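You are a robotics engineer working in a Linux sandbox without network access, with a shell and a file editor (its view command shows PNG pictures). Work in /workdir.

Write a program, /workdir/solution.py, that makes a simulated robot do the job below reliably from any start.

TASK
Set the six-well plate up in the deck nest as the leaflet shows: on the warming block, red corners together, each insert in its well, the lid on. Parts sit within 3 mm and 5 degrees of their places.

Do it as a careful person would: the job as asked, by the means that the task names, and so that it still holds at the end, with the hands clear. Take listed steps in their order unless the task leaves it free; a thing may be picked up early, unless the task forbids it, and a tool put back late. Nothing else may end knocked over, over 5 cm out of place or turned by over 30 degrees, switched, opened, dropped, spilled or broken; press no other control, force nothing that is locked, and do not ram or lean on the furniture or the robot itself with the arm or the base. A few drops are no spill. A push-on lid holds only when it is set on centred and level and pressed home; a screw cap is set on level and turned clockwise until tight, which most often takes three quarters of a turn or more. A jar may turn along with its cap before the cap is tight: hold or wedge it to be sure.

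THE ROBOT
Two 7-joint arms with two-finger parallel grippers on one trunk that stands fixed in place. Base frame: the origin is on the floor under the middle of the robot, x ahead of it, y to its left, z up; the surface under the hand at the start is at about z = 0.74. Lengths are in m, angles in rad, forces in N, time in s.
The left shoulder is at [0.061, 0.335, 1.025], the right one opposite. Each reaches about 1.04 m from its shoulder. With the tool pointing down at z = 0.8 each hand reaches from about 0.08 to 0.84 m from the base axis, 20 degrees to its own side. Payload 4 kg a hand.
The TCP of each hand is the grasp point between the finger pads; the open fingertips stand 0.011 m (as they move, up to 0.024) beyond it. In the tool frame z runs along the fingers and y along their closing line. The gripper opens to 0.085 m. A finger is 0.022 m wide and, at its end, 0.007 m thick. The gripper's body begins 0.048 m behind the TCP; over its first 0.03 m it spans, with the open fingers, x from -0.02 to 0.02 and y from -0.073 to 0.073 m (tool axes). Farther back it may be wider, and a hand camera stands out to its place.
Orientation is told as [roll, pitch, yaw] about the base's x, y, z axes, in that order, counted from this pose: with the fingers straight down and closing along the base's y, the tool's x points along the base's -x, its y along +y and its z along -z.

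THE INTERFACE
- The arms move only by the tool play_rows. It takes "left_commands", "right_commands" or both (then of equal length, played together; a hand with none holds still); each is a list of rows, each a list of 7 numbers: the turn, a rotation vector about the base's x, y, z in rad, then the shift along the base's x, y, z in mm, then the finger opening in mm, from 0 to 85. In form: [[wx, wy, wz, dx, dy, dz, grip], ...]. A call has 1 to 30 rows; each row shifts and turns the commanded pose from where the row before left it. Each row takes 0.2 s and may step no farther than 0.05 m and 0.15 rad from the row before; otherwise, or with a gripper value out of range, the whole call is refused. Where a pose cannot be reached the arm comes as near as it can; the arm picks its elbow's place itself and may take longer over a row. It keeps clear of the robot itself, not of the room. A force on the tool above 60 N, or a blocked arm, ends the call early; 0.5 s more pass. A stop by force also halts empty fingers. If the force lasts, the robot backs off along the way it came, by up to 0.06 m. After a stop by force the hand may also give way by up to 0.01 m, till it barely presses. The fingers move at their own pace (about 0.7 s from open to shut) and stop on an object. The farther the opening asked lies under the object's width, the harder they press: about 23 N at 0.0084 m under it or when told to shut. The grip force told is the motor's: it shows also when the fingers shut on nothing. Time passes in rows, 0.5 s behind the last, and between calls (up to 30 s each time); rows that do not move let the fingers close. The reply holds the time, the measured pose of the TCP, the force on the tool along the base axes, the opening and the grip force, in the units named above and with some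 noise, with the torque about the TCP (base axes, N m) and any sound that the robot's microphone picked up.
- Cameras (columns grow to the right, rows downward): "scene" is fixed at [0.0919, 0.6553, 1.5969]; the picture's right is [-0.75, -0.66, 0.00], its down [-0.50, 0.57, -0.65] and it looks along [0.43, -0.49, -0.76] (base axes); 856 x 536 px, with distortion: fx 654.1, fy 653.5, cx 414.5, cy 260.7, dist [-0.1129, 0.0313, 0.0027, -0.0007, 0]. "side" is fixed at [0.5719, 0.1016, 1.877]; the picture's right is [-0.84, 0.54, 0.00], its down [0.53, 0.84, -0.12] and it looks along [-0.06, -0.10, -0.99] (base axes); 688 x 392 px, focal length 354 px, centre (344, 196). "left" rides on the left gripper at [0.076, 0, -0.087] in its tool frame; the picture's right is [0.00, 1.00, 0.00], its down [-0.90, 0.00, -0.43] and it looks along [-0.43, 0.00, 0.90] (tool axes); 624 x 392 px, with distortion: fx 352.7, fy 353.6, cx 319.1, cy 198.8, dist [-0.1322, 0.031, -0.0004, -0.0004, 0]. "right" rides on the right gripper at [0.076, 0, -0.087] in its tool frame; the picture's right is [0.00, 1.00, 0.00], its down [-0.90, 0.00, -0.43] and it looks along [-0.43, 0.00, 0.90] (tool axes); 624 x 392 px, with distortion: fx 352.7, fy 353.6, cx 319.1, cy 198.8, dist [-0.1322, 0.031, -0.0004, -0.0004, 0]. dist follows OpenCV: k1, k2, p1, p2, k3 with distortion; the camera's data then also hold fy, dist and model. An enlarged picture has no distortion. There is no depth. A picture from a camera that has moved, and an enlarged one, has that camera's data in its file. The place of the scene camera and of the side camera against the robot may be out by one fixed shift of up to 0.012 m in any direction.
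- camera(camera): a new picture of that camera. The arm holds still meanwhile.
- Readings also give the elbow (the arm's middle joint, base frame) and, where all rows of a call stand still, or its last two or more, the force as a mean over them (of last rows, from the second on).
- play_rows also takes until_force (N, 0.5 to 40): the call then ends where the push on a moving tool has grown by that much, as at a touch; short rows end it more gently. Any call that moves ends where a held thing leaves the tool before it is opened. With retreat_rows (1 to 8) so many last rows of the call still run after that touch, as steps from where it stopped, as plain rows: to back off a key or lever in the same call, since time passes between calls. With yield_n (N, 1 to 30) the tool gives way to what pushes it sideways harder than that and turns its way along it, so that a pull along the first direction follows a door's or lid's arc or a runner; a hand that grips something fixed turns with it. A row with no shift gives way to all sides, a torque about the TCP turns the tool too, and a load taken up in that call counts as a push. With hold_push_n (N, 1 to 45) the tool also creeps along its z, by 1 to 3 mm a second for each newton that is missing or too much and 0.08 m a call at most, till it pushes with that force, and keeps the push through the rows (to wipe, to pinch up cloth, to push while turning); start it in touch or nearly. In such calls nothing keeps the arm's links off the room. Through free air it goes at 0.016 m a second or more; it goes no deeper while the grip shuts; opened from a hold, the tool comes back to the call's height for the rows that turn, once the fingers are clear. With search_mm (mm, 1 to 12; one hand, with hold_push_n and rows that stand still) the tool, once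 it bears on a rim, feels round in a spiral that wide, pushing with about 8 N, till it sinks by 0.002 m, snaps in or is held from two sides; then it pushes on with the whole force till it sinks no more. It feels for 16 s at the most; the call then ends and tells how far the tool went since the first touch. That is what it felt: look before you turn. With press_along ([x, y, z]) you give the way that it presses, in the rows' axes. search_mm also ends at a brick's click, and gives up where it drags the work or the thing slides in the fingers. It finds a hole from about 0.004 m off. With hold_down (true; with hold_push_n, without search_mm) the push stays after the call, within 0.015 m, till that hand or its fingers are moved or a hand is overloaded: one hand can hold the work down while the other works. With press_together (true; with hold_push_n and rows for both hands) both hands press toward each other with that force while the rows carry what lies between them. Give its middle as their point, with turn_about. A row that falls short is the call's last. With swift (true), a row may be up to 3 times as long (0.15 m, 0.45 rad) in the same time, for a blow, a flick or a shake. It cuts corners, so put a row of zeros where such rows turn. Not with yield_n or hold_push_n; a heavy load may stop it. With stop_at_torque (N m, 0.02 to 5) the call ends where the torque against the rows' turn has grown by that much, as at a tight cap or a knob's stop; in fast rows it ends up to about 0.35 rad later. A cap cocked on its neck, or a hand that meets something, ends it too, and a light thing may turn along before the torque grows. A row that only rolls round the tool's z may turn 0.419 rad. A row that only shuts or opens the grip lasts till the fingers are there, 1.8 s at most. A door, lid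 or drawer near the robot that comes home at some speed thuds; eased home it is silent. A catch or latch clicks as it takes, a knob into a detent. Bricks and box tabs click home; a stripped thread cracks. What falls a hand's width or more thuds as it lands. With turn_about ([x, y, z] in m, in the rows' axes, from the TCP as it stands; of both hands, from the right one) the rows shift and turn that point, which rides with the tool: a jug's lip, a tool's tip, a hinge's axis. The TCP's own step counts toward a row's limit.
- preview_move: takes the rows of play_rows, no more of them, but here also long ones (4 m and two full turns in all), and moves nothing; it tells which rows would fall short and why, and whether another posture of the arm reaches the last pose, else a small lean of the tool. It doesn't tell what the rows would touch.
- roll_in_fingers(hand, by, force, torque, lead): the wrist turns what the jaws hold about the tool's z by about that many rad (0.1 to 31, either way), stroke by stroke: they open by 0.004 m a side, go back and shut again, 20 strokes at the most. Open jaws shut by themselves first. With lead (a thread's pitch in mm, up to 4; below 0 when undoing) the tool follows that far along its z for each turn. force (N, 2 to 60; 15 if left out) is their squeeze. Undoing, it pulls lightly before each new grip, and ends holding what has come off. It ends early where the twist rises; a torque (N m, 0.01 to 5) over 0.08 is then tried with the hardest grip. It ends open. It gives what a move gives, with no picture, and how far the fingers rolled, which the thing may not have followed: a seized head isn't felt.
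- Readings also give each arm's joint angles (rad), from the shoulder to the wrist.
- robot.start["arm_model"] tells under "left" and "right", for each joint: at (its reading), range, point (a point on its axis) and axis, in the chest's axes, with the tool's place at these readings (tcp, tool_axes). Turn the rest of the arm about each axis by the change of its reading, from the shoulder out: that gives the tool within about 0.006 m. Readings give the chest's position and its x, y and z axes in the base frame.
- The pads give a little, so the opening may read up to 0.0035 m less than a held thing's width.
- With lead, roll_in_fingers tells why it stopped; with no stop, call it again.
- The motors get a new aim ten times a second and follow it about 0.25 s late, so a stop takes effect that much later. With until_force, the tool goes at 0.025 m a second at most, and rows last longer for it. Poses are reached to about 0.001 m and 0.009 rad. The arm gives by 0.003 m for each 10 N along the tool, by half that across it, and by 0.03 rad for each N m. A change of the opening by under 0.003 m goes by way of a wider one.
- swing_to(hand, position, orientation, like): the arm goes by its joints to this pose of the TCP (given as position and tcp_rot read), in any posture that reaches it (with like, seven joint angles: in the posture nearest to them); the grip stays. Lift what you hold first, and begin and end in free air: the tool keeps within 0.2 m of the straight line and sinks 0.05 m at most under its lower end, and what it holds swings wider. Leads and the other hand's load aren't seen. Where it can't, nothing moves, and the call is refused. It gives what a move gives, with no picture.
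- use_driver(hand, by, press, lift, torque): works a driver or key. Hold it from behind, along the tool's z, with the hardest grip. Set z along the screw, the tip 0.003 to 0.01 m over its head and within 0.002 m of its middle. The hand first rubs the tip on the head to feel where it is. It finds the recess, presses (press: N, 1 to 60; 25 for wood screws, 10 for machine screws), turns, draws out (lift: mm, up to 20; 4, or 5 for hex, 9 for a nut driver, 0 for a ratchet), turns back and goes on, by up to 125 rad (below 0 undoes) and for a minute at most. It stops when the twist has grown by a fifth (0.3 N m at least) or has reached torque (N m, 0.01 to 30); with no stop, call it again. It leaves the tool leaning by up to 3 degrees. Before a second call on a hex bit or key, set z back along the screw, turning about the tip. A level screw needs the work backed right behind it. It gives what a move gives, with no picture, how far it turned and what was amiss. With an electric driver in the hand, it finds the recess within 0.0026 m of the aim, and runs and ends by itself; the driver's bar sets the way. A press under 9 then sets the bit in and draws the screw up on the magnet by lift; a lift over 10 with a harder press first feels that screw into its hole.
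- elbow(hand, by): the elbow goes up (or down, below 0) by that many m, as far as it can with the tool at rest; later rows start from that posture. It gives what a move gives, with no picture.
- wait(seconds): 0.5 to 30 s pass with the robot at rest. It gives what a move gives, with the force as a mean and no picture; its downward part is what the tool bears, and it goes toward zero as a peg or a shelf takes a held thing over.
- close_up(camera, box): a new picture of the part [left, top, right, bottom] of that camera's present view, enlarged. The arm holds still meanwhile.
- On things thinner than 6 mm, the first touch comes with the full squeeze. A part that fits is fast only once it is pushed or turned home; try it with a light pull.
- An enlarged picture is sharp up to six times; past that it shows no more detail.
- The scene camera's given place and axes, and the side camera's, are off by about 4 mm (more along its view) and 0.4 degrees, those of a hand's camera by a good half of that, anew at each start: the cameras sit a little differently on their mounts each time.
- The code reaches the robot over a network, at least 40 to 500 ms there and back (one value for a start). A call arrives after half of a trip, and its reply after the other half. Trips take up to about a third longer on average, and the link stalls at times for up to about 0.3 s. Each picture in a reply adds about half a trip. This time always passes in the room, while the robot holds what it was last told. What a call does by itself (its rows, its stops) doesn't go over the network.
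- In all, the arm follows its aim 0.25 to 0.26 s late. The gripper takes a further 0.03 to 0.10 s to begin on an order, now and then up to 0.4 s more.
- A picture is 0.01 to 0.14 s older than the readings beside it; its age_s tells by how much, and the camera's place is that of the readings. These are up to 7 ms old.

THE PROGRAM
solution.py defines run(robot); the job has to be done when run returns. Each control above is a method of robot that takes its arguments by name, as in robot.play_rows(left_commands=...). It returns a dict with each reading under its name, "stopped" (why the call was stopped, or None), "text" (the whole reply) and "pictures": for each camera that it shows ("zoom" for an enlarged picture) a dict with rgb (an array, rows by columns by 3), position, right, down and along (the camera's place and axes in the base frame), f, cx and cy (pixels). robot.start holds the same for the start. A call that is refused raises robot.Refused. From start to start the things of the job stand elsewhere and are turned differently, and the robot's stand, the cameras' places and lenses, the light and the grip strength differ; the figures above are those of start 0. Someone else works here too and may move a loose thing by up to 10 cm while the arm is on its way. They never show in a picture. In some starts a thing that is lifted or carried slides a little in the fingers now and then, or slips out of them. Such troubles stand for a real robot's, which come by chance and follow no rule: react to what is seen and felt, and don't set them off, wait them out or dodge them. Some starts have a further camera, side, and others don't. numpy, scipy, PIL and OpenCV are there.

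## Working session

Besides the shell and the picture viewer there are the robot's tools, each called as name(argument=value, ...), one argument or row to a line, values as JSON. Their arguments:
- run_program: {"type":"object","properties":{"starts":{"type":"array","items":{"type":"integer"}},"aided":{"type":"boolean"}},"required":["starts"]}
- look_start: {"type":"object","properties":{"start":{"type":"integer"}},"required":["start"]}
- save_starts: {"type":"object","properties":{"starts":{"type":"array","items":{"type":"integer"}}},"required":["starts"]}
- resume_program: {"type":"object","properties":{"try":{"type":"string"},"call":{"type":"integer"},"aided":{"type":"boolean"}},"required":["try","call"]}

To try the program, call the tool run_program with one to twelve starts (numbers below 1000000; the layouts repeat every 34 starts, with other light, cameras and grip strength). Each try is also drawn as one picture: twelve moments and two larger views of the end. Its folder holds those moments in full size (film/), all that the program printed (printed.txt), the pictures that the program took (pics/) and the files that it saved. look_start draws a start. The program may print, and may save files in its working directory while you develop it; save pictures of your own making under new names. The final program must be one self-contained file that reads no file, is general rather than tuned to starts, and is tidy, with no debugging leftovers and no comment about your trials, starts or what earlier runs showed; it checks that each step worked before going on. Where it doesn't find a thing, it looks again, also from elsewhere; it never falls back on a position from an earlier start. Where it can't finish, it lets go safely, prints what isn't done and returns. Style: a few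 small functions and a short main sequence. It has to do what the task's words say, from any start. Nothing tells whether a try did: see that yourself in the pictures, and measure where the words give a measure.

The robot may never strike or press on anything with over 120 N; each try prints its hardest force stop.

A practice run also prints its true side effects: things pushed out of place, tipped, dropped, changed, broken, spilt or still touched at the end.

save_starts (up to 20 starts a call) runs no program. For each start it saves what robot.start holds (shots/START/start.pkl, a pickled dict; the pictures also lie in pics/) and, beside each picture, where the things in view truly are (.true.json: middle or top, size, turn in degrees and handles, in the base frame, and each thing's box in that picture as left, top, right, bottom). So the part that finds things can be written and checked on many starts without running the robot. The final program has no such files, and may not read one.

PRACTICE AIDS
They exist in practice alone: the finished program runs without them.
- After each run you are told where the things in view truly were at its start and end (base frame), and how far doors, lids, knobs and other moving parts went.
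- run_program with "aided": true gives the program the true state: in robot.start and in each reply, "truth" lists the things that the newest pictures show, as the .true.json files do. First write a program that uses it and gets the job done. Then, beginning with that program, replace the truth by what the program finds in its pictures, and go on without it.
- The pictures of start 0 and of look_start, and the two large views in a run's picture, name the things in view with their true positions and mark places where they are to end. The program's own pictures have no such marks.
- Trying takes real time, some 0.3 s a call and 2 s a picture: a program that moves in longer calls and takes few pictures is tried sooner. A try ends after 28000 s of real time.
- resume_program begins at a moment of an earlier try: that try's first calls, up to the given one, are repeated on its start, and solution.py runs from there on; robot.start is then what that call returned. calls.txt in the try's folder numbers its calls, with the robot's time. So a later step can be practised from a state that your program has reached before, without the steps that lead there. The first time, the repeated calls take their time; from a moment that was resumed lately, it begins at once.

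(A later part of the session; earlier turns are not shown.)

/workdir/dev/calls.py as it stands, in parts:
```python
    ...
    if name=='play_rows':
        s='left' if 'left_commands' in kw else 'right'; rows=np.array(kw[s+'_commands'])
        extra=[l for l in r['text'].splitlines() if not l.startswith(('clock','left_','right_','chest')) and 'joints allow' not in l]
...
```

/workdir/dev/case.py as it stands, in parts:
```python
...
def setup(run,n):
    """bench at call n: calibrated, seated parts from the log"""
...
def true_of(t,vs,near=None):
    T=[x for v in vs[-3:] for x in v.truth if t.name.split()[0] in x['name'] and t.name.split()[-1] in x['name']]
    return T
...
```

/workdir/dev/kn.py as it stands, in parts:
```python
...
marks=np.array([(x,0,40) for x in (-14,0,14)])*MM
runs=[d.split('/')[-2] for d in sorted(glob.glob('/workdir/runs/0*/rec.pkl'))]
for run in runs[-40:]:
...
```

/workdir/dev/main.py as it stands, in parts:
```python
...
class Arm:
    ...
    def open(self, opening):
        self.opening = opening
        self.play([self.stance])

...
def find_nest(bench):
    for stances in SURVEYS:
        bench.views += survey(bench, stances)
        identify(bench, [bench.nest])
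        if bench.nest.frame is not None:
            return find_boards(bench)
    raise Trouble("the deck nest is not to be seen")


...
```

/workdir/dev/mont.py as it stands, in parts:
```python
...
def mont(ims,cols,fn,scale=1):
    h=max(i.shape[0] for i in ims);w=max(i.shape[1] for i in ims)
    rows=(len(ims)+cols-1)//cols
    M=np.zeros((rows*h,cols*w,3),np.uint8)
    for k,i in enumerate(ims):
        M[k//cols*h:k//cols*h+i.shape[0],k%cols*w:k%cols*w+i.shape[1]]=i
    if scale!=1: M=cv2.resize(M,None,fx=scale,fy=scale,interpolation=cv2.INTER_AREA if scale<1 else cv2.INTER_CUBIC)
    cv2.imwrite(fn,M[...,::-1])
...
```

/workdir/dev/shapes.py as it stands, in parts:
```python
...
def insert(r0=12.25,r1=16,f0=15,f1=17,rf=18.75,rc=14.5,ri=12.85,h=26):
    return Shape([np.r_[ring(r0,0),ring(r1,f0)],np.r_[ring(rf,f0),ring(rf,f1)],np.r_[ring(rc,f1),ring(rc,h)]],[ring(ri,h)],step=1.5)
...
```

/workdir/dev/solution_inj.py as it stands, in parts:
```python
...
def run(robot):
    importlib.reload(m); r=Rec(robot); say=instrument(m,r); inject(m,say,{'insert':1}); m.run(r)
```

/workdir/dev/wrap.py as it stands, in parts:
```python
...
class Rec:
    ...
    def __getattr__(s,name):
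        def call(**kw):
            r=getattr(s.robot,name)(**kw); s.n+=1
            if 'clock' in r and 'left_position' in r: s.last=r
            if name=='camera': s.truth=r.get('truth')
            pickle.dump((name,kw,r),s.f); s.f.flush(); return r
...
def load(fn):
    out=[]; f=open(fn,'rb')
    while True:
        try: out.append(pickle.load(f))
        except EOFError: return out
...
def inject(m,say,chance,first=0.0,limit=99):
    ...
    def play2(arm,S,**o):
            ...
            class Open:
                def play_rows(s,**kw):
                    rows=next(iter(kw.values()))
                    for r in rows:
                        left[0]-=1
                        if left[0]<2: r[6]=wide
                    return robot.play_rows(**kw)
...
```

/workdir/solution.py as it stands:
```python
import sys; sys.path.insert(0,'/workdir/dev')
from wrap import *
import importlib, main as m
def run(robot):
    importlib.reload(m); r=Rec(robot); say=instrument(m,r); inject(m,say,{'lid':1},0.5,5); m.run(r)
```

View /workdir/dev/a.png

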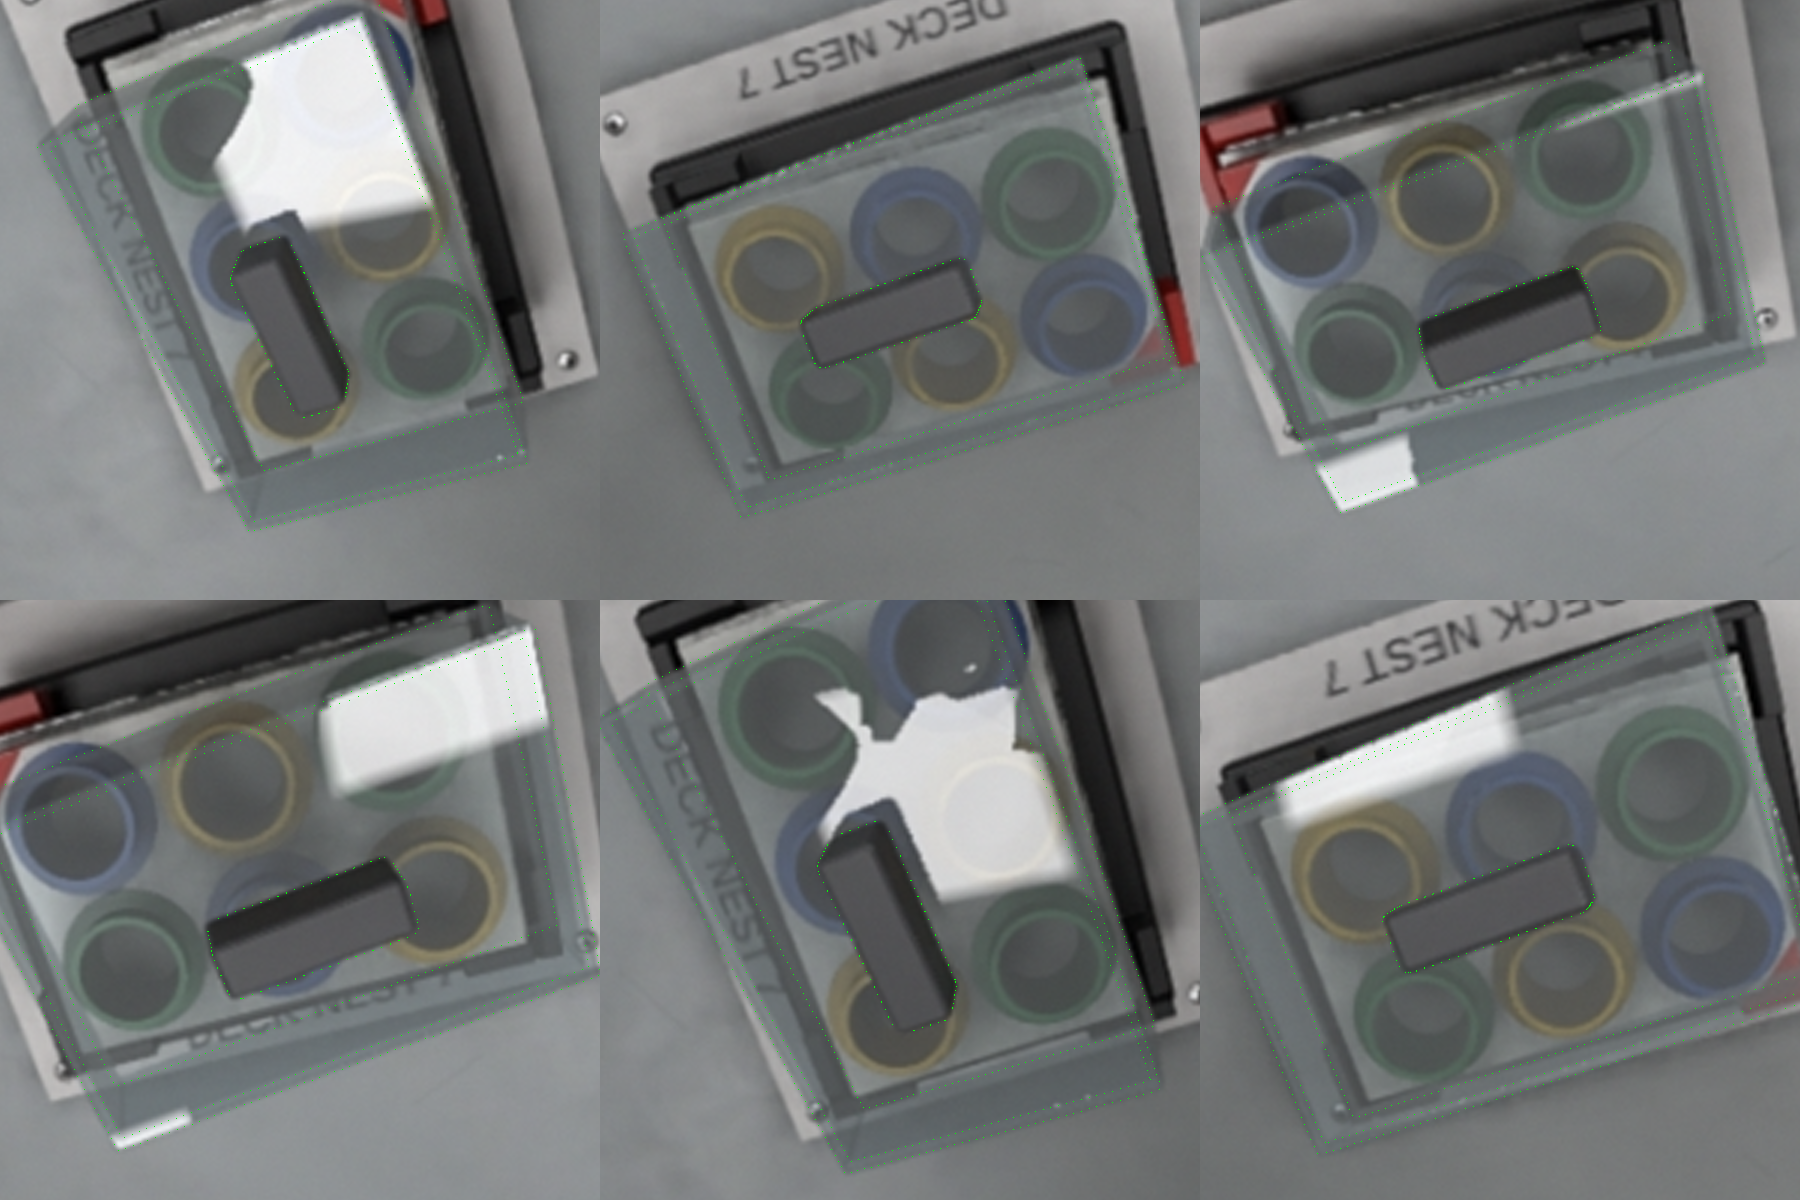

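```bash
cd /workdir/runs; for d in $(ls -d 01[2-9]* 02*); do inj=$(grep -c inject $d/solution.py); n=$(grep -c slipped $d/printed.txt); dr=$(grep -c DROPPED $d/log.txt 2>/dev/null); echo "$d inj=$inj slips=$n dropped=$dr $(grep -o 'the [a-z ]* slipped' $d/printed.txt | sed 's/the //; s/ slipped//' | tr '\n' ',') | $(tail -1 $d/printed.txt | cut -c1-60)"; done
```

```text
012_start0 inj=0 slips=0 dropped=0  | 295 The plate is set up.
012_start17 inj=0 slips=0 dropped=0  | 844 Not in place: blue insert, yellow insert, green insert, 
013_start12 inj=0 slips=0 dropped=0  | 306 The plate is set up.
013_start17 inj=0 slips=0 dropped=0  | 310 The plate is set up.
013_start2 inj=0 slips=0 dropped=0  | 264 The plate is set up.
013_start3 inj=0 slips=0 dropped=0  | 311 The plate is set up.
013_start4 inj=0 slips=0 dropped=0  | 404 The plate is set up.
013_start5 inj=0 slips=0 dropped=0  | 283 The plate is set up.
013_start6 inj=0 slips=0 dropped=0  | 298 The plate is set up.
013_start7 inj=0 slips=1 dropped=0 blue insert, | 367 The plate is set up.
014_start10 inj=0 slips=0 dropped=0  | 333 The plate is set up.
014_start11 inj=0 slips=2 dropped=0 plate,blue insert, | 374 The plate is set up.
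014_start13 inj=0 slips=0 dropped=0  | 302 The plate is set up.
014_start14 inj=0 slips=0 dropped=0  | 298 The plate is set up.
014_start15 inj=0 slips=0 dropped=0  | 319 The plate is set up.
014_start16 inj=0 slips=1 dropped=0 green insert, | 391 The plate is set up.
014_start8 inj=0 slips=0 dropped=0  | 327 The plate is set up.
014_start9 inj=0 slips=0 dropped=0  | 333 The plate is set up.
015_start18 inj=0 slips=0 dropped=  | The plate is set up.
015_start19 inj=0 slips=0 dropped=  | The plate is set up.
015_start20 inj=0 slips=2 dropped= plate,green insert, | Not in place: green insert, lid
015_start21 inj=0 slips=0 dropped=  | The plate is set up.
015_start22 inj=0 slips=0 dropped=  | The plate is set up.
015_start23 inj=0 slips=0 dropped=  | The plate is set up.
016_start20 inj=1 slips=3 dropped=3 blue insert,blue insert,yellow insert, | 445 Not in place: yellow insert, yellow insert, green insert
016_start36 inj=1 slips=3 dropped=3 blue insert,blue insert,yellow insert, | 389 Not in place: yellow insert, yellow insert, green insert
017_start20 inj=1 slips=5 dropped=4 plate,blue insert,blue insert,yellow insert,yellow insert, | 506 Not in place: yellow insert, green insert, green insert,
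017_start36 inj=1 slips=6 dropped=6 blue insert,blue insert,yellow insert,yellow insert,green insert,green insert, | 607 The plate is set up.
017_start39 inj=1 slips=3 dropped=3 blue insert,blue insert,yellow insert, | 361 Not in place: yellow insert, yellow insert, green insert
018_start39 inj=1 slips=3 dropped=2 blue insert,blue insert,yellow insert, | AttributeError: 'Open' object has no attribute 'wait'
018_start41 inj=1 slips=6 dropped=6 blue insert,blue insert,yellow insert,yellow insert,green insert,green insert, | 726 The plate is set up.
018_start44 inj=1 slips=3 dropped=3 blue insert,blue insert,yellow insert, | 503 Not in place: yellow insert, yellow insert, green insert
018_start46 inj=1 slips=5 dropped=5 blue insert,blue insert,yellow insert,yellow insert,green insert, | 1561 Not in place: green insert, green insert, lid
019_start4 inj=0 slips=0 dropped=  | chest axes: [[1.0, 0.0, 0.0], [0.0, 1.0, 0.0], [0.0, 0.0, 1.
020_start12 inj=0 slips=1 dropped=0 lid, | 344 The plate is set up.
020_start20 inj=0 slips=0 dropped=0  | 344 The plate is set up.
020_start4 inj=0 slips=2 dropped=0 blue insert,lid, | 438 The plate is set up.
020_start46 inj=0 slips=1 dropped=0 yellow insert, | 347 The plate is set up.
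021_start35 inj=1 slips=3 dropped=3 warming block,plate,lid, | 411 The plate is set up.
021_start37 inj=1 slips=4 dropped=3 warming block,plate,blue insert,lid, | 451 The plate is set up.
021_start40 inj=1 slips=2 dropped=2 warming block,plate, | 816 Not in place: plate, blue insert, blue insert, yellow in
022_start34 inj=0 slips=0 dropped=  | The plate is set up.
022_start38 inj=0 slips=0 dropped=  | The plate is set up.
022_start42 inj=0 slips=1 dropped= yellow insert, | The plate is set up.
022_start43 inj=0 slips=0 dropped=  | The plate is set up.
022_start45 inj=0 slips=0 dropped=  | The plate is set up.
022_start47 inj=0 slips=0 dropped=  | The plate is set up.
023_start34 inj=0 slips=0 dropped=0  | 345 The plate is set up.
023_start48 inj=0 slips=1 dropped=0 lid, | 382 The plate is set up.
023_start49 inj=0 slips=0 dropped=0  | 341 The plate is set up.
023_start50 inj=0 slips=0 dropped=0  | 302 The plate is set up.
023_start51 inj=0 slips=0 dropped=0  | 389 The plate is set up.
023_start52 inj=0 slips=0 dropped=0  | 305 The plate is set up.
024_start34 inj=0 slips=0 dropped=0  | 393 The plate is set up.
024_start49 inj=0 slips=0 dropped=0  | 442 The plate is set up.
025_start39 inj=1 slips=6 dropped=5 blue insert,yellow insert,yellow insert,yellow insert,green insert,green insert, | 637 The plate is set up.
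025_start44 inj=1 slips=5 dropped=5 blue insert,yellow insert,green insert,green insert,lid, | 795 Not in place: lid
025_start46 inj=1 slips=2 dropped=2 blue insert,yellow insert, | 417 Not in place: yellow insert, yellow insert, green insert
026_start44 inj=1 slips=2 dropped=1 lid,lid, | 530 Not in place: lid
026_start48 inj=1 slips=2 dropped=1 warming block,lid, | 372 The plate is set up.
026_start50 inj=1 slips=2 dropped=1 green insert,lid, | 576 Not in place: lid
026_start52 inj=1 slips=1 dropped=1 lid, | 521 Not in place: lid
```

```bash
cd /workdir/dev; cat > sl.py <<'EOF'
import sys,glob,re,os; sys.path.insert(0,'/workdir/dev')
from wrap import *
for d in sorted(glob.glob('/workdir/runs/0*/rec.pkl')):
    d=os.path.dirname(d)
    if 'slipped' not in open(d+'/printed.txt').read(): continue
    L=open(d+'/log.txt').read().splitlines()
    ev=[]
    for i,l in enumerate(L):
        if 'slipped' in l and 'DROPPED' not in L[i-1]:
            found=[x for x in L[i:] if '] found' in x or 'not to be seen' in x][:1]
            ev.append((int(l[1:].split()[0]),l.split('the ')[1].split(' slipped')[0],found[0][found[0].index(']'):][:90] if found else ''))
    if not ev: continue
    rec=load(d+'/rec.pkl')
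    for n,name,found in ev:
        nm,kw,r=rec[n]
        s='left' if 'left_commands' in kw else 'right'
        k=max(j for j in range(n) if rec[j][0]=='play_rows' and len(next(iter(rec[j][1].values())))==1 and next(iter(rec[j][1].values()))[0][6]==0 and not np.any(np.abs(next(iter(rec[j][1].values()))[0][:6])>1e-6) and rec[j-1][0]=='play_rows' and next(iter(rec[j-1][1].values()))[-1][6]>0)
        print(os.path.basename(d),n,name,nm,'calls since grip',n-k,'t',round(r['clock']-rec[k][2]['clock'],1),'moved',(np.array(r[s+'_position'])-rec[k][2][s+'_position'])*1000,str(r['stopped'])[:30],found,flush=True)
    del rec
EOF
python sl.py
```

```text
013_start7 193 blue insert play_rows calls since grip 2 t 5.8 moved [-140.7  179.3  103.1] stopped in row 17 (right hand) ] found blue insert (691.8,-13.6,740.2 y5.6 t0.0)
014_start11 122 plate play_rows calls since grip 2 t 6.3 moved [ -54.8 -152.9  116.9] stopped in row 20 (left hand): ] found plate (661.3,208.9,740.1 y-26.1 t0.0)
014_start11 198 blue insert play_rows calls since grip 2 t 5.8 moved [148.9 163.3 122.6] stopped in row 17 (right hand) ] found blue insert (443.4,-142.1,740.1 y9.4 t0.0)
014_start16 295 green insert play_rows calls since grip 3 t 10.0 moved [153.8 177.2 122.3] stopped in row 3 (right hand): ] found green insert (462.1,-80.8,740.4 y9.7 t0.0)
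017_start20 97 plate play_rows calls since grip 1 t 1.8 moved [-0.3 -0.9 41.2] None ] found plate (769.5,237.1,739.4 y-116.2 t0.0) err[ 0.5  0.1 -0.7] t0
018_start39 341 yellow insert play_rows calls since grip 2 t 4.3 moved [ 41.5  33.4 100.3] stopped in row 9 (left hand):  ] found yellow insert (528.3,-70.4,740.5 y-107.3 t0.0) err[ 0.3 -0.4  0.4] t0
020_start12 299 lid play_rows calls since grip 2 t 4.9 moved [-9.8 72.2 97.9] stopped in row 10 (right hand) ] found lid (642.7,-415.1,740.1 y-160.0 t0.0) err[-0.3 -0.1 -0.1] t0
020_start4 172 blue insert play_rows calls since grip 1 t 2.0 moved [-1.3  0.2 57.5] None ] found blue insert (628.1,-45.4,740.2 y66.2 t0.0) err[ 0.1 -0.4  0.1] t0
020_start4 416 lid play_rows calls since grip 71 t 119.5 moved [-128.3  295.2   96.3] stopped in row 4 (right hand): ] found lid (659.9,70.3,801.9 y-89.7 t0.0) err[-0.1  0.3 -0.2] t0
020_start46 209 yellow insert play_rows calls since grip 2 t 4.6 moved [-70.4  95.2  95.9] stopped in row 8 (right hand): ] found yellow insert (685.3,-266.4,739.5 y-177.6 t0.0) err[ 0.3 -0.4 -0.6] t0
021_start37 231 blue insert play_rows calls since grip 2 t 5.2 moved [-78.9 108.5  78.2] stopped in row 10 (right hand) ] found blue insert (726.2,-183.6,752.8 y-108.7 t73.5) err[ 0.1 -0.3  0.4] t73
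023_start48 315 lid play_rows calls since grip 2 t 6.2 moved [-123.8  226.6  118.8] stopped in row 16 (right hand) ] found lid (655.8,-184.3,745.2 y-112.6 t3.5) err[-0.2  0.2  1.0] t4
025_start39 431 yellow insert play_rows calls since grip 2 t 8.4 moved [ 37.4 -23.3  98.3] stopped in row 27 (left hand): ] found yellow insert (536.8,51.3,739.7 y-179.9 t0.0) err[-0.2  0.3 -0.4] t0
026_start44 325 lid play_rows calls since grip 2 t 3.4 moved [-0.5 -0.7 59.7] stopped in row 1 (right hand): ] PRINT Trying again: the lid is not to be seen.
026_start48 76 warming block play_rows calls since grip 2 t 6.0 moved [  47.8 -132.8   98.5] stopped in row 16 (left hand): ] found warming block (550.1,115.8,744.3 y-94.9 t4.1) err[ 0.1  0.2 -0.9] t4
026_start50 270 green insert play_rows calls since grip 2 t 6.1 moved [57.4 68.6 76.0] stopped in row 15 (right hand) ] found green insert (343.3,-218.3,740.1 y159.2 t0.0) err[-0.7 -0.3 -0.0] t0
```

```bash
cd /workdir; sed "s/{'insert':1}/{'lid':1,'plate':.6,'block':.6},0.55,5/" dev/solution_inj.py > solution.py; cat solution.py
```

```text
import sys; sys.path.insert(0,'/workdir/dev')
from wrap import *
import importlib, main as m
def run(robot):
    importlib.reload(m); r=Rec(robot); say=instrument(m,r); inject(m,say,{'lid':1,'plate':.6,'block':.6},0.55,5); m.run(r)
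```

run_program(
  starts=[44,50,45,38,42],
  aided=true,
)

```text
start 44: the program ran to its end; ended at 983 s after 386 calls; force stops 0; side effects: none; picture: runs/027_start44/film.png
truly, at the start (base frame, m): warming block middle [0.359, 0.268, 0.745], turned -27.0 degrees; six-well plate middle [0.695, 0.409, 0.75], turned -5.0 degrees; blue well insert middle [0.327, -0.16, 0.753], turned -120.0 degrees; yellow well insert middle [0.405, -0.11, 0.753], turned -47.0 degrees; green well insert middle [0.686, 0.042, 0.753], turned -126.0 degrees; green well insert middle [0.443, 0.036, 0.753], turned 17.0 degrees; blue well insert middle [0.534, -0.291, 0.753], turned -117.0 degrees; yellow well insert middle [0.602, -0.265, 0.753], turned -130.0 degrees; deep lid middle [0.631, -0.148, 0.764], turned 26.0 degrees; cracked shelf middle [0.574, -0.467, 0.757], turned -178.0 degrees; shelf middle [0.525, -0.671, 0.882], turned -90.0 degrees; new shelf middle [0.525, -0.671, 0.847], turned -90.0 degrees
truly, at the end (base frame, m): warming block middle [0.56, 0.071, 0.791], turned -90.0 degrees; six-well plate middle [0.56, 0.07, 0.806], turned -90.0 degrees; blue well insert middle [0.541, 0.07, 0.814], turned -141.0 degrees; yellow well insert middle [0.541, 0.03, 0.814], turned -40.0 degrees; green well insert middle [0.579, 0.032, 0.814], turned -32.0 degrees; green well insert middle [0.541, 0.11, 0.814], turned 21.0 degrees; blue well insert middle [0.579, 0.11, 0.814], turned -119.0 degrees; yellow well insert middle [0.58, 0.072, 0.814], turned -76.0 degrees; deep lid middle [0.56, 0.07, 0.826], turned 90.0 degrees; shelf middle [0.525, -0.671, 0.882], turned -90.0 degrees; new shelf middle [0.525, -0.671, 0.847], turned -90.0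 degrees; cracked shelf middle [0.574, -0.467, 0.757], turned -178.0 degrees; shelf middle [0.525, -0.671, 0.812], turned -90.0 degrees; shelf middle [0.525, -0.671, 0.777], turned -90.0 degrees
95 Trying again: the plate slipped out of the fingers.
124 Trying again: the plate slipped out of the fingers.
337 Trying again: the lid slipped out of the fingers.
386 The plate is set up.

start 50: the program ran to its end; ended at 1109 s after 415 calls; force stops 0; side effects: none; picture: runs/027_start50/film.png
truly, at the start (base frame, m): warming block middle [0.38, 0.175, 0.745], turned -145.0 degrees; six-well plate middle [0.617, 0.185, 0.75], turned -65.0 degrees; blue well insert middle [0.716, -0.05, 0.753], turned 134.0 degrees; yellow well insert middle [0.62, -0.192, 0.753], turned -62.0 degrees; green well insert middle [0.413, -0.038, 0.753], turned -117.0 degrees; green well insert middle [0.314, -0.251, 0.753], turned -66.0 degrees; blue well insert middle [0.544, -0.297, 0.753], turned -144.0 degrees; yellow well insert middle [0.364, -0.163, 0.753], turned 27.0 degrees; deep lid middle [0.68, -0.356, 0.764], turned -119.0 degrees; cracked shelf middle [0.574, -0.567, 0.757], turned -178.0 degrees; shelf middle [0.525, -0.771, 0.882], turned -90.0 degrees; new shelf middle [0.525, -0.771, 0.847], turned -90.0 degrees; shelf middle [0.525, -0.771, 0.812], turned -90.0 degrees
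truly, at the end (base frame, m): warming block middle [0.56, -0.029, 0.791], turned -90.0 degrees; six-well plate middle [0.56, -0.029, 0.806], turned -90.0 degrees; blue well insert middle [0.581, 0.01, 0.814], turned 106.0 degrees; yellow well insert middle [0.541, -0.067, 0.814], turned -150.0 degrees; green well insert middle [0.58, -0.069, 0.814], turned -82.0 degrees; green well insert middle [0.54, 0.01, 0.814], turned -118.0 degrees; blue well insert middle [0.542, -0.028, 0.814], turned 163.0 degrees; yellow well insert middle [0.58, -0.03, 0.814], turned -12.0 degrees; deep lid middle [0.56, -0.029, 0.826], turned -90.0 degrees; cracked shelf middle [0.574, -0.567, 0.757], turned -178.0 degrees; shelf middle [0.525, -0.771, 0.882], turned -90.0 degrees; new shelf middle [0.525, -0.771, 0.847], turned -90.0 degrees; shelf middle [0.525, -0.771, 0.812], turned -90.0 degrees; shelf middle [0.525, -0.771, 0.777], turned -90.0 degrees
106 Trying again: the plate slipped out of the fingers.
163 Trying again: the blue insert slipped out of the fingers.
188 Trying again: the blue insert is no longer where it was.
369 Trying again: the lid slipped out of the fingers.
415 The plate is set up.

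start 45: the program ran to its end; ended at 1707 s after 604 calls; force stops 0; side effects: none; picture: runs/027_start45/film.png
truly, at the start (base frame, m): warming block middle [0.526, 0.345, 0.745], turned 52.0 degrees; six-well plate middle [0.697, 0.299, 0.75], turned 7.0 degrees; blue well insert middle [0.753, -0.011, 0.753], turned -78.0 degrees; yellow well insert middle [0.607, -0.249, 0.753], turned -159.0 degrees; green well insert middle [0.531, -0.34, 0.753], turned -135.0 degrees; green well insert middle [0.666, -0.333, 0.753], turned -150.0 degrees; blue well insert middle [0.373, -0.222, 0.753], turned -61.0 degrees; yellow well insert middle [0.494, 0.153, 0.753], turned -125.0 degrees; deep lid middle [0.416, -0.003, 0.764], turned 128.0 degrees
truly, at the end (base frame, m): warming block middle [0.609, 0.021, 0.791], turned 90.0 degrees; six-well plate middle [0.61, 0.02, 0.806], turned -90.0 degrees; blue well insert middle [0.589, 0.02, 0.814], turned -98.0 degrees; yellow well insert middle [0.63, 0.019, 0.814], turned -120.0 degrees; green well insert middle [0.63, -0.019, 0.814], turned -83.0 degrees; green well insert middle [0.591, 0.059, 0.814], turned 136.0 degrees; blue well insert middle [0.628, 0.059, 0.814], turned -54.0 degrees; yellow well insert middle [0.591, -0.019, 0.814], turned -139.0 degrees; deep lid middle [0.362, -0.022, 0.764], turned 135.0 degrees; shelf middle [0.575, -0.721, 0.882], turned -90.0 degrees; cracked shelf middle [0.624, -0.517, 0.757], turned -178.0 degrees; new shelf middle [0.575, -0.721, 0.847], turned -90.0 degrees; shelf middle [0.575, -0.721, 0.812], turned -90.0 degrees; shelf middle [0.575, -0.721, 0.777], turned -90.0 degrees
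173 Trying again: the plate is no longer where it was.
379 Trying again: the lid slipped out of the fingers.
461 Trying again: the lid is not to be seen.
531 Trying again: the lid is not to be seen.
603 Trying again: the lid is not to be seen.
604 Not in place: lid

start 38: the program ran to its end; ended at 1275 s after 473 calls; force stops 0; side effects: none; picture: runs/027_start38/film.png
truly, at the start (base frame, m): warming block middle [0.445, 0.129, 0.745], turned -97.0 degrees; six-well plate middle [0.613, 0.399, 0.75], turned 77.0 degrees; blue well insert middle [0.506, -0.305, 0.753], turned -99.0 degrees; yellow well insert middle [0.613, -0.116, 0.753], turned -163.0 degrees; green well insert middle [0.484, -0.249, 0.753], turned -179.0 degrees; green well insert middle [0.574, -0.22, 0.753], turned 85.0 degrees; blue well insert middle [0.629, -0.045, 0.753], turned -34.0 degrees; yellow well insert middle [0.724, -0.051, 0.753], turned 139.0 degrees; deep lid middle [0.791, -0.229, 0.764], turned 156.0 degrees; cracked shelf middle [0.674, -0.467, 0.757], turned -178.0 degrees
truly, at the end (base frame, m): warming block middle [0.66, 0.071, 0.791], turned -90.0 degrees; six-well plate middle [0.66, 0.07, 0.806], turned -90.0 degrees; blue well insert middle [0.68, 0.108, 0.814], turned 146.0 degrees; yellow well insert middle [0.641, 0.031, 0.814], turned -170.0 degrees; green well insert middle [0.642, 0.11, 0.814], turned 64.0 degrees; green well insert middle [0.68, 0.033, 0.814], turned 146.0 degrees; blue well insert middle [0.641, 0.07, 0.814], turned -81.0 degrees; yellow well insert middle [0.68, 0.072, 0.814], turned 172.0 degrees; deep lid middle [0.661, 0.07, 0.826], turned -90.0 degrees; shelf middle [0.625, -0.671, 0.882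], turned -90.0 degrees; new shelf middle [0.625, -0.671, 0.847], turned -90.0 degrees; shelf middle [0.625, -0.671, 0.812], turned -90.0 degrees; cracked shelf middle [0.674, -0.467, 0.757], turned -178.0 degrees; shelf middle [0.625, -0.671, 0.777], turned -90.0 degrees
98 Trying again: the plate slipped out of the fingers.
121 Trying again: the plate slipped out of the fingers.
146 Trying again: the plate slipped out of the fingers.
224 Trying again: the fingers did not get the blue insert.
413 Trying again: the lid slipped out of the fingers.
473 The plate is set up.

start 42: the program ran to its end; ended at 1583 s after 569 calls; force stops 0; side effects: none; picture: runs/027_start42/film.png
truly, at the start (base frame, m): warming block middle [0.568, 0.38, 0.745], turned 109.0 degrees; six-well plate middle [0.436, 0.117, 0.75], turned -140.0 degrees; blue well insert middle [0.656, -0.232, 0.753], turned 121.0 degrees; yellow well insert middle [0.71, -0.161, 0.753], turned 5.0 degrees; green well insert middle [0.592, -0.118, 0.753], turned -23.0 degrees; green well insert middle [0.499, -0.026, 0.753], turned 147.0 degrees; blue well insert middle [0.682, 0.204, 0.753], turned -58.0 degrees; yellow well insert middle [0.593, 0.203, 0.753], turned -98.0 degrees; deep lid middle [0.492, -0.296, 0.764], turned 148.0 degrees; leaflet middle [0.878, 0.162, 0.873], turned -91.0 degrees; cracked shelf middle [0.624, -0.467, 0.757], turned -178.0 degrees
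truly, at the end (base frame, m): warming block middle [0.611, 0.07, 0.791], turned 90.0 degrees; six-well plate middle [0.611, 0.07, 0.806], turned -90.0 degrees; blue well insert middle [0.631, 0.109, 0.814], turned 113.0 degrees; yellow well insert middle [0.59, 0.031, 0.814], turned -6.0 degrees; green well insert middle [0.591, 0.108, 0.814], turned -108.0 degrees; green well insert middle [0.632, 0.031, 0.814], turned -127.0 degrees; blue well insert middle [0.591, 0.072, 0.814], turned -103.0 degrees; yellow well insert middle [0.631, 0.071, 0.814], turned -45.0 degrees; deep lid middle [0.516, -0.008, 0.784], turned 99.0 degrees; shelf middle [0.575, -0.671, 0.882], turned -90.0 degrees; new shelf middle [0.575, -0.671, 0.847], turned -90.0 degrees; shelf middle [0.575, -0.671, 0.812], turned -90.0 degrees; cracked shelf middle [0.624, -0.467, 0.757], turned -178.0 degrees; shelf middle [0.575, -0.671, 0.777], turned -90.0 degrees
65 Trying again: the warming block is no longer where it was.
247 Trying again: the green insert slipped out of the fingers.
336 Trying again: the lid slipped out of the fingers.
422 Trying again: the lid is not to be seen.
495 Trying again: the lid is not to be seen.
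568 Trying again: the lid is not to be seen.
569 Not in place: lid
```

```bash
cd /workdir/dev; for s in 45 42; do echo == $s; sed -n '/PLAN lid/,$p' ../runs/027_start$s/log.txt | cut -c1-200 | head -18; done; python lg.py 027 | cut -c1-200 | head -120
```

```text
== 45
[369 145] PLAN lid (416.3,-3.2,740.0 y127.8 t0.0) left cost 0.66 0.0 14 [416.3  -3.2 798.1  -0.0   0.0 127.8] -> (610.2,19.3,802.0 y-89.9 t0.0)
[373 146]   measure lid 0.84 (416.2,-3.2,740.0 y127.9 t0.0) d [-0.0 -0.1 -0.0] err[ 0.2 -0.2 -0.1] t0
[378 146] DROPPED lid [563.5  23.8 919.2  -0.1  -0.1  97.0]
[379 146] PRINT Trying again: the lid slipped out of the fingers.
[389 146]   lost []
[389 148]   search 3 1 1 0.34 0.0 None 
[389 258]   search 3 13 10 0.26 0.0 None 
[409 258]   lost []
[409 264]   search 6 1 1 0.4 0.4 (652.3,-499.6,740.2 y3.7 t4.8) err[ 289.3 -475.9   -0.0] t180
[416 296]   search 2 13 10 0.2 0.0 None 
[416 398]   search 6 13 10 0.34 0.34 (596.1,-109.3,848.8 y179.8 t36.5) err[234.0 -73.1 103.9] t180
[425 448]   search 3 13 10 0.25 0.0 None 
[451 449]   lost []
[451 457]   search 8 1 1 0 0.0 None 
[451 587]   search 8 13 10 0.33 0.31 (558.3,20.2,830.5 y90.8 t27.7) err[207.4  42.1  87.6] t180
[461 633]   search 3 13 10 0.27 0.0 None 
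[461 633] PRINT Trying again: the lid is not to be seen.
[480 634]   lost []
== 42
[321 167] PLAN lid (492.5,-296.1,740.1 y147.4 t0.0) right cost 0.75 0.0 14 [ 492.5 -296.1  798.2   -0.0   -0.0 -212.6] -> (610.3,70.2,802.1 y-89.7 t0.0)
[326 167]   measure lid 0.81 (492.3,-296.2,740.1 y147.8 t0.0) d [-0.2 -0.1 -0.0] err[ 0.3 -0.2 -0.0] t0
[335 168] DROPPED lid [ 582.7    5.5  913.6    0.1    0.0 -261.0]
[336 168] PRINT Trying again: the lid slipped out of the fingers.
[348 168]   lost []
[348 170]   search 3 1 1 0.2 0.0 None 
[348 266]   search 3 13 10 0.27 0.0 None 
[368 267]   lost []
[368 275]   search 6 1 1 0 0.0 None 
[368 365]   search 6 13 10 0.41 0.41 (736.1,107.9,845.3 y87.1 t2.9) err[221.2 116.4  85.1] t135
[378 412]   search 3 13 10 0.21 0.0 None 
[403 414]   lost []
[403 422]   search 8 1 1 0.36 0.36 (525.0,-4.0,733.0 y-81.4 t5.2) err[  7.1   3.1 -27.3] t135
[412 470]   search 3 13 10 0.22 0.0 None 
[412 590]   search 8 13 10 0.39 0.39 (590.7,12.4,796.1 y-0.1 t9.9) err[71.5 17.9 35.6] t135
[422 643]   search 3 13 10 0.27 0.0 None 
[422 643] PRINT Trying again: the lid is not to be seen.
[441 644]   lost []
== 027_start38 blocked {'warming': [13.0], 'lid': [14.4, 14.2, 13.0, 14.1, 13.7, 13.7, 13.3]}
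[98 49] PRINT Trying again: the plate slipped out of the fingers.
[112 86] found plate (612.2,398.8,739.2 y81.2 t0.0) err[ 0.2 -0.2 -0.9] t0
[121 87] PRINT Trying again: the plate slipped out of the fingers.
[134 126] found plate (612.9,399.0,739.3 y81.4 t0.0) err[-0.1  0.0 -0.8] t0
[145 126] DROPPED plate [646.8  80.8 875.4   0.0  -0.2  90.8]
[146 126] PRINT Trying again: the plate slipped out of the fingers.
[166 262] found plate (642.0,87.5,799.5 y-88.6 t4.3) err[-0.2  0.3 -0.6] t4
[188 269] PLAN blue insert (506.1,-304.7,740.1 y9.2 t0.0) ri RELAY
[224 272] PRINT Trying again: the fingers did not get the blue insert.
[246 309] found blue insert (562.3,-105.6,739.5 y-59.4 t0.0) err[ 0.3  0.4 -0.6] t0
[412 401] DROPPED lid [649.0  54.2 921.9  16.7  -0.2 -91.4]
[413 401] PRINT Trying again: the lid slipped out of the fingers.
[433 568] found lid (656.7,44.3,816.2 y-83.4 t14.0) err[ 0.4 -0.0  0.3] t14
[473 574] PRINT The plate is set up.
== 027_start42 blocked {}
[65 47]   measure warming block 0.09 None d None 
[65 47] PRINT Trying again: the warming block is no longer where it was.
[79 72] found warming block (532.7,452.5,740.1 y-73.4 t0.0) err[-0.3  0.5 -0.1] t0
warming[96 74]   load 0.77 shift 3.2 [ 0.1  2.3 -1.1] gap 50.4 err[0.5 0.2 1.1] t0  t1.0)
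warming[102 75]   load 0.76 shift 2.1 [-0.3  1.0  1.1] gap 50.4 err[-0.1  0.0  0.1] t1  t0.9)
[247 116] PRINT Trying again: the green insert slipped out of the fingers.
[269 150] found green insert (459.0,-6.1,740.3 y4.9 t0.0) err[ 0.0 -0.1  0.2] t0
[335 168] DROPPED lid [ 582.7    5.5  913.6    0.1    0.0 -261.0]
[336 168] PRINT Trying again: the lid slipped out of the fingers.
[422 643] PRINT Trying again: the lid is not to be seen.
[495 967] PRINT Trying again: the lid is not to be seen.
[568 1365] PRINT Trying again: the lid is not to be seen.
[569 1365] PRINT Not in place: lid
== 027_start44 blocked {'lid': [13.5]}
[94 50] DROPPED plate [578.3 147.4 863.9  -0.1  -0.4 107.8]
[95 50] PRINT Trying again: the plate slipped out of the fingers.
[115 92] found plate (573.8,216.5,744.1 y-89.9 t4.3) err[-0.2  0.2 -1.1] t4
[124 93] PRINT Trying again: the plate slipped out of the fingers.
[144 131] found plate (577.7,216.5,743.9 y-91.5 t4.2) err[-0.4  0.2 -1.2] t4
[336 172] DROPPED lid [555.9  44.8 921.8  -0.1  -0.1 -94.8]
[337 172] PRINT Trying again: the lid slipped out of the fingers.
[358 323] found lid (524.8,-5.4,783.7 y-123.5 t43.1) err[-0.1 -0.0 -0.9] t43
[386 333] PRINT The plate is set up.
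== 027_start45 blocked {'warming': [2.6, 2.6, 2.6, 12.2, 12.1, 2.5, 2.7, 2.6, 2.6, 2.6, 15.2, 14.7, 10.0, 14.5, 13.9, 14.2, 14.5, 14.5, 14.4]}
[173 54] PRINT Trying again: the plate is no longer where it was.
[193 97] found plate (701.4,231.7,739.0 y6.5 t0.0) err[ 0.4 -0.3 -1.1] t0
[378 146] DROPPED lid [563.5  23.8 919.2  -0.1  -0.1  97.0]
[379 146] PRINT Trying again: the lid slipped out of the fingers.
[461 633] PRINT Trying again: the lid is not to be seen.
[531 949] PRINT Trying again: the lid is not to be seen.
[603 1332] PRINT Trying again: the lid is not to be seen.
[604 1332] PRINT Not in place: lid
== 027_start50 blocked {'lid': [13.6]}
warming[80 49]   load 0.73 shift 4.4 [0.7 3.3 0.6] gap 49.9 err[-0.3 -0.0 -0.1] t0  t0.6)
[105 52] DROPPED plate [553.4  -5.0 874.7   0.3  -0.1  91.9]
[106 52] PRINT Trying again: the plate slipped out of the fingers.
[128 199] found plate (563.1,26.8,800.6 y-84.6 t0.0) err[ 0.1 -0.2 -0.5] t0
[163 218] PRINT Trying again: the blue insert slipped out of the fingers.
[184 259] found blue insert (667.5,-20.1,739.5 y2.2 t0.0) err[-0.5 -0.1 -0.6] t0
[188 261]   measure blue insert 0.08 None d None 
[188 261] PRINT Trying again: the blue insert is no longer where it was.
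[209 298] found blue insert (677.8,-69.2,739.9 y159.7 t0.0) err[-0.2 -0.2 -0.2] t0
[368 329] DROPPED lid [ 556.5  -63.2  916.9    0.1   -0.3 -272.1]
[369 329] PRINT Trying again: the lid slipped out of the fingers.
[389 371] found lid (470.6,-185.3,744.3 y-85.0 t3.3) err[0.3 0.4 0.1] t3
[415 378] PRINT The plate is set up.
```

```bash
cd /workdir/dev; cat > t1.py <<'EOF'
from case import *
ims=[]
for run,n in (('027_start45',391),('027_start42',348),('026_start52',305)):
    b,t,vs=setup(run,n)
    print(t.name,[v.n for v in vs[-3:]]); print(true_of(t,vs)[-1:])
    ims+=[v.raw for v in vs[-3:]]
mont(ims,3,'a.png')
EOF
python t1.py
```

```text
lid [382, 385, 389]
[{'name': 'deep lid', 'centre': [0.362, -0.022, 0.764], 'size': [0.129, 0.087, 0.047], 'yaw': 135.0, 'tilt': 180, 'foot_top_z': [0.74, 0.787]}]
lid [341, 344, 348]
[{'name': 'deep lid', 'centre': [0.516, -0.008, 0.784], 'size': [0.129, 0.087, 0.047], 'yaw': 99.0, 'tilt': 135, 'foot_top_z': [0.737, 0.831]}]
lid [298, 301, 305]
[{'name': 'deep lid', 'centre': [0.604, -0.166, 0.764], 'size': [0.129, 0.087, 0.047], 'yaw': -97.0, 'tilt': 180, 'foot_top_z': [0.74, 0.787]}]
```

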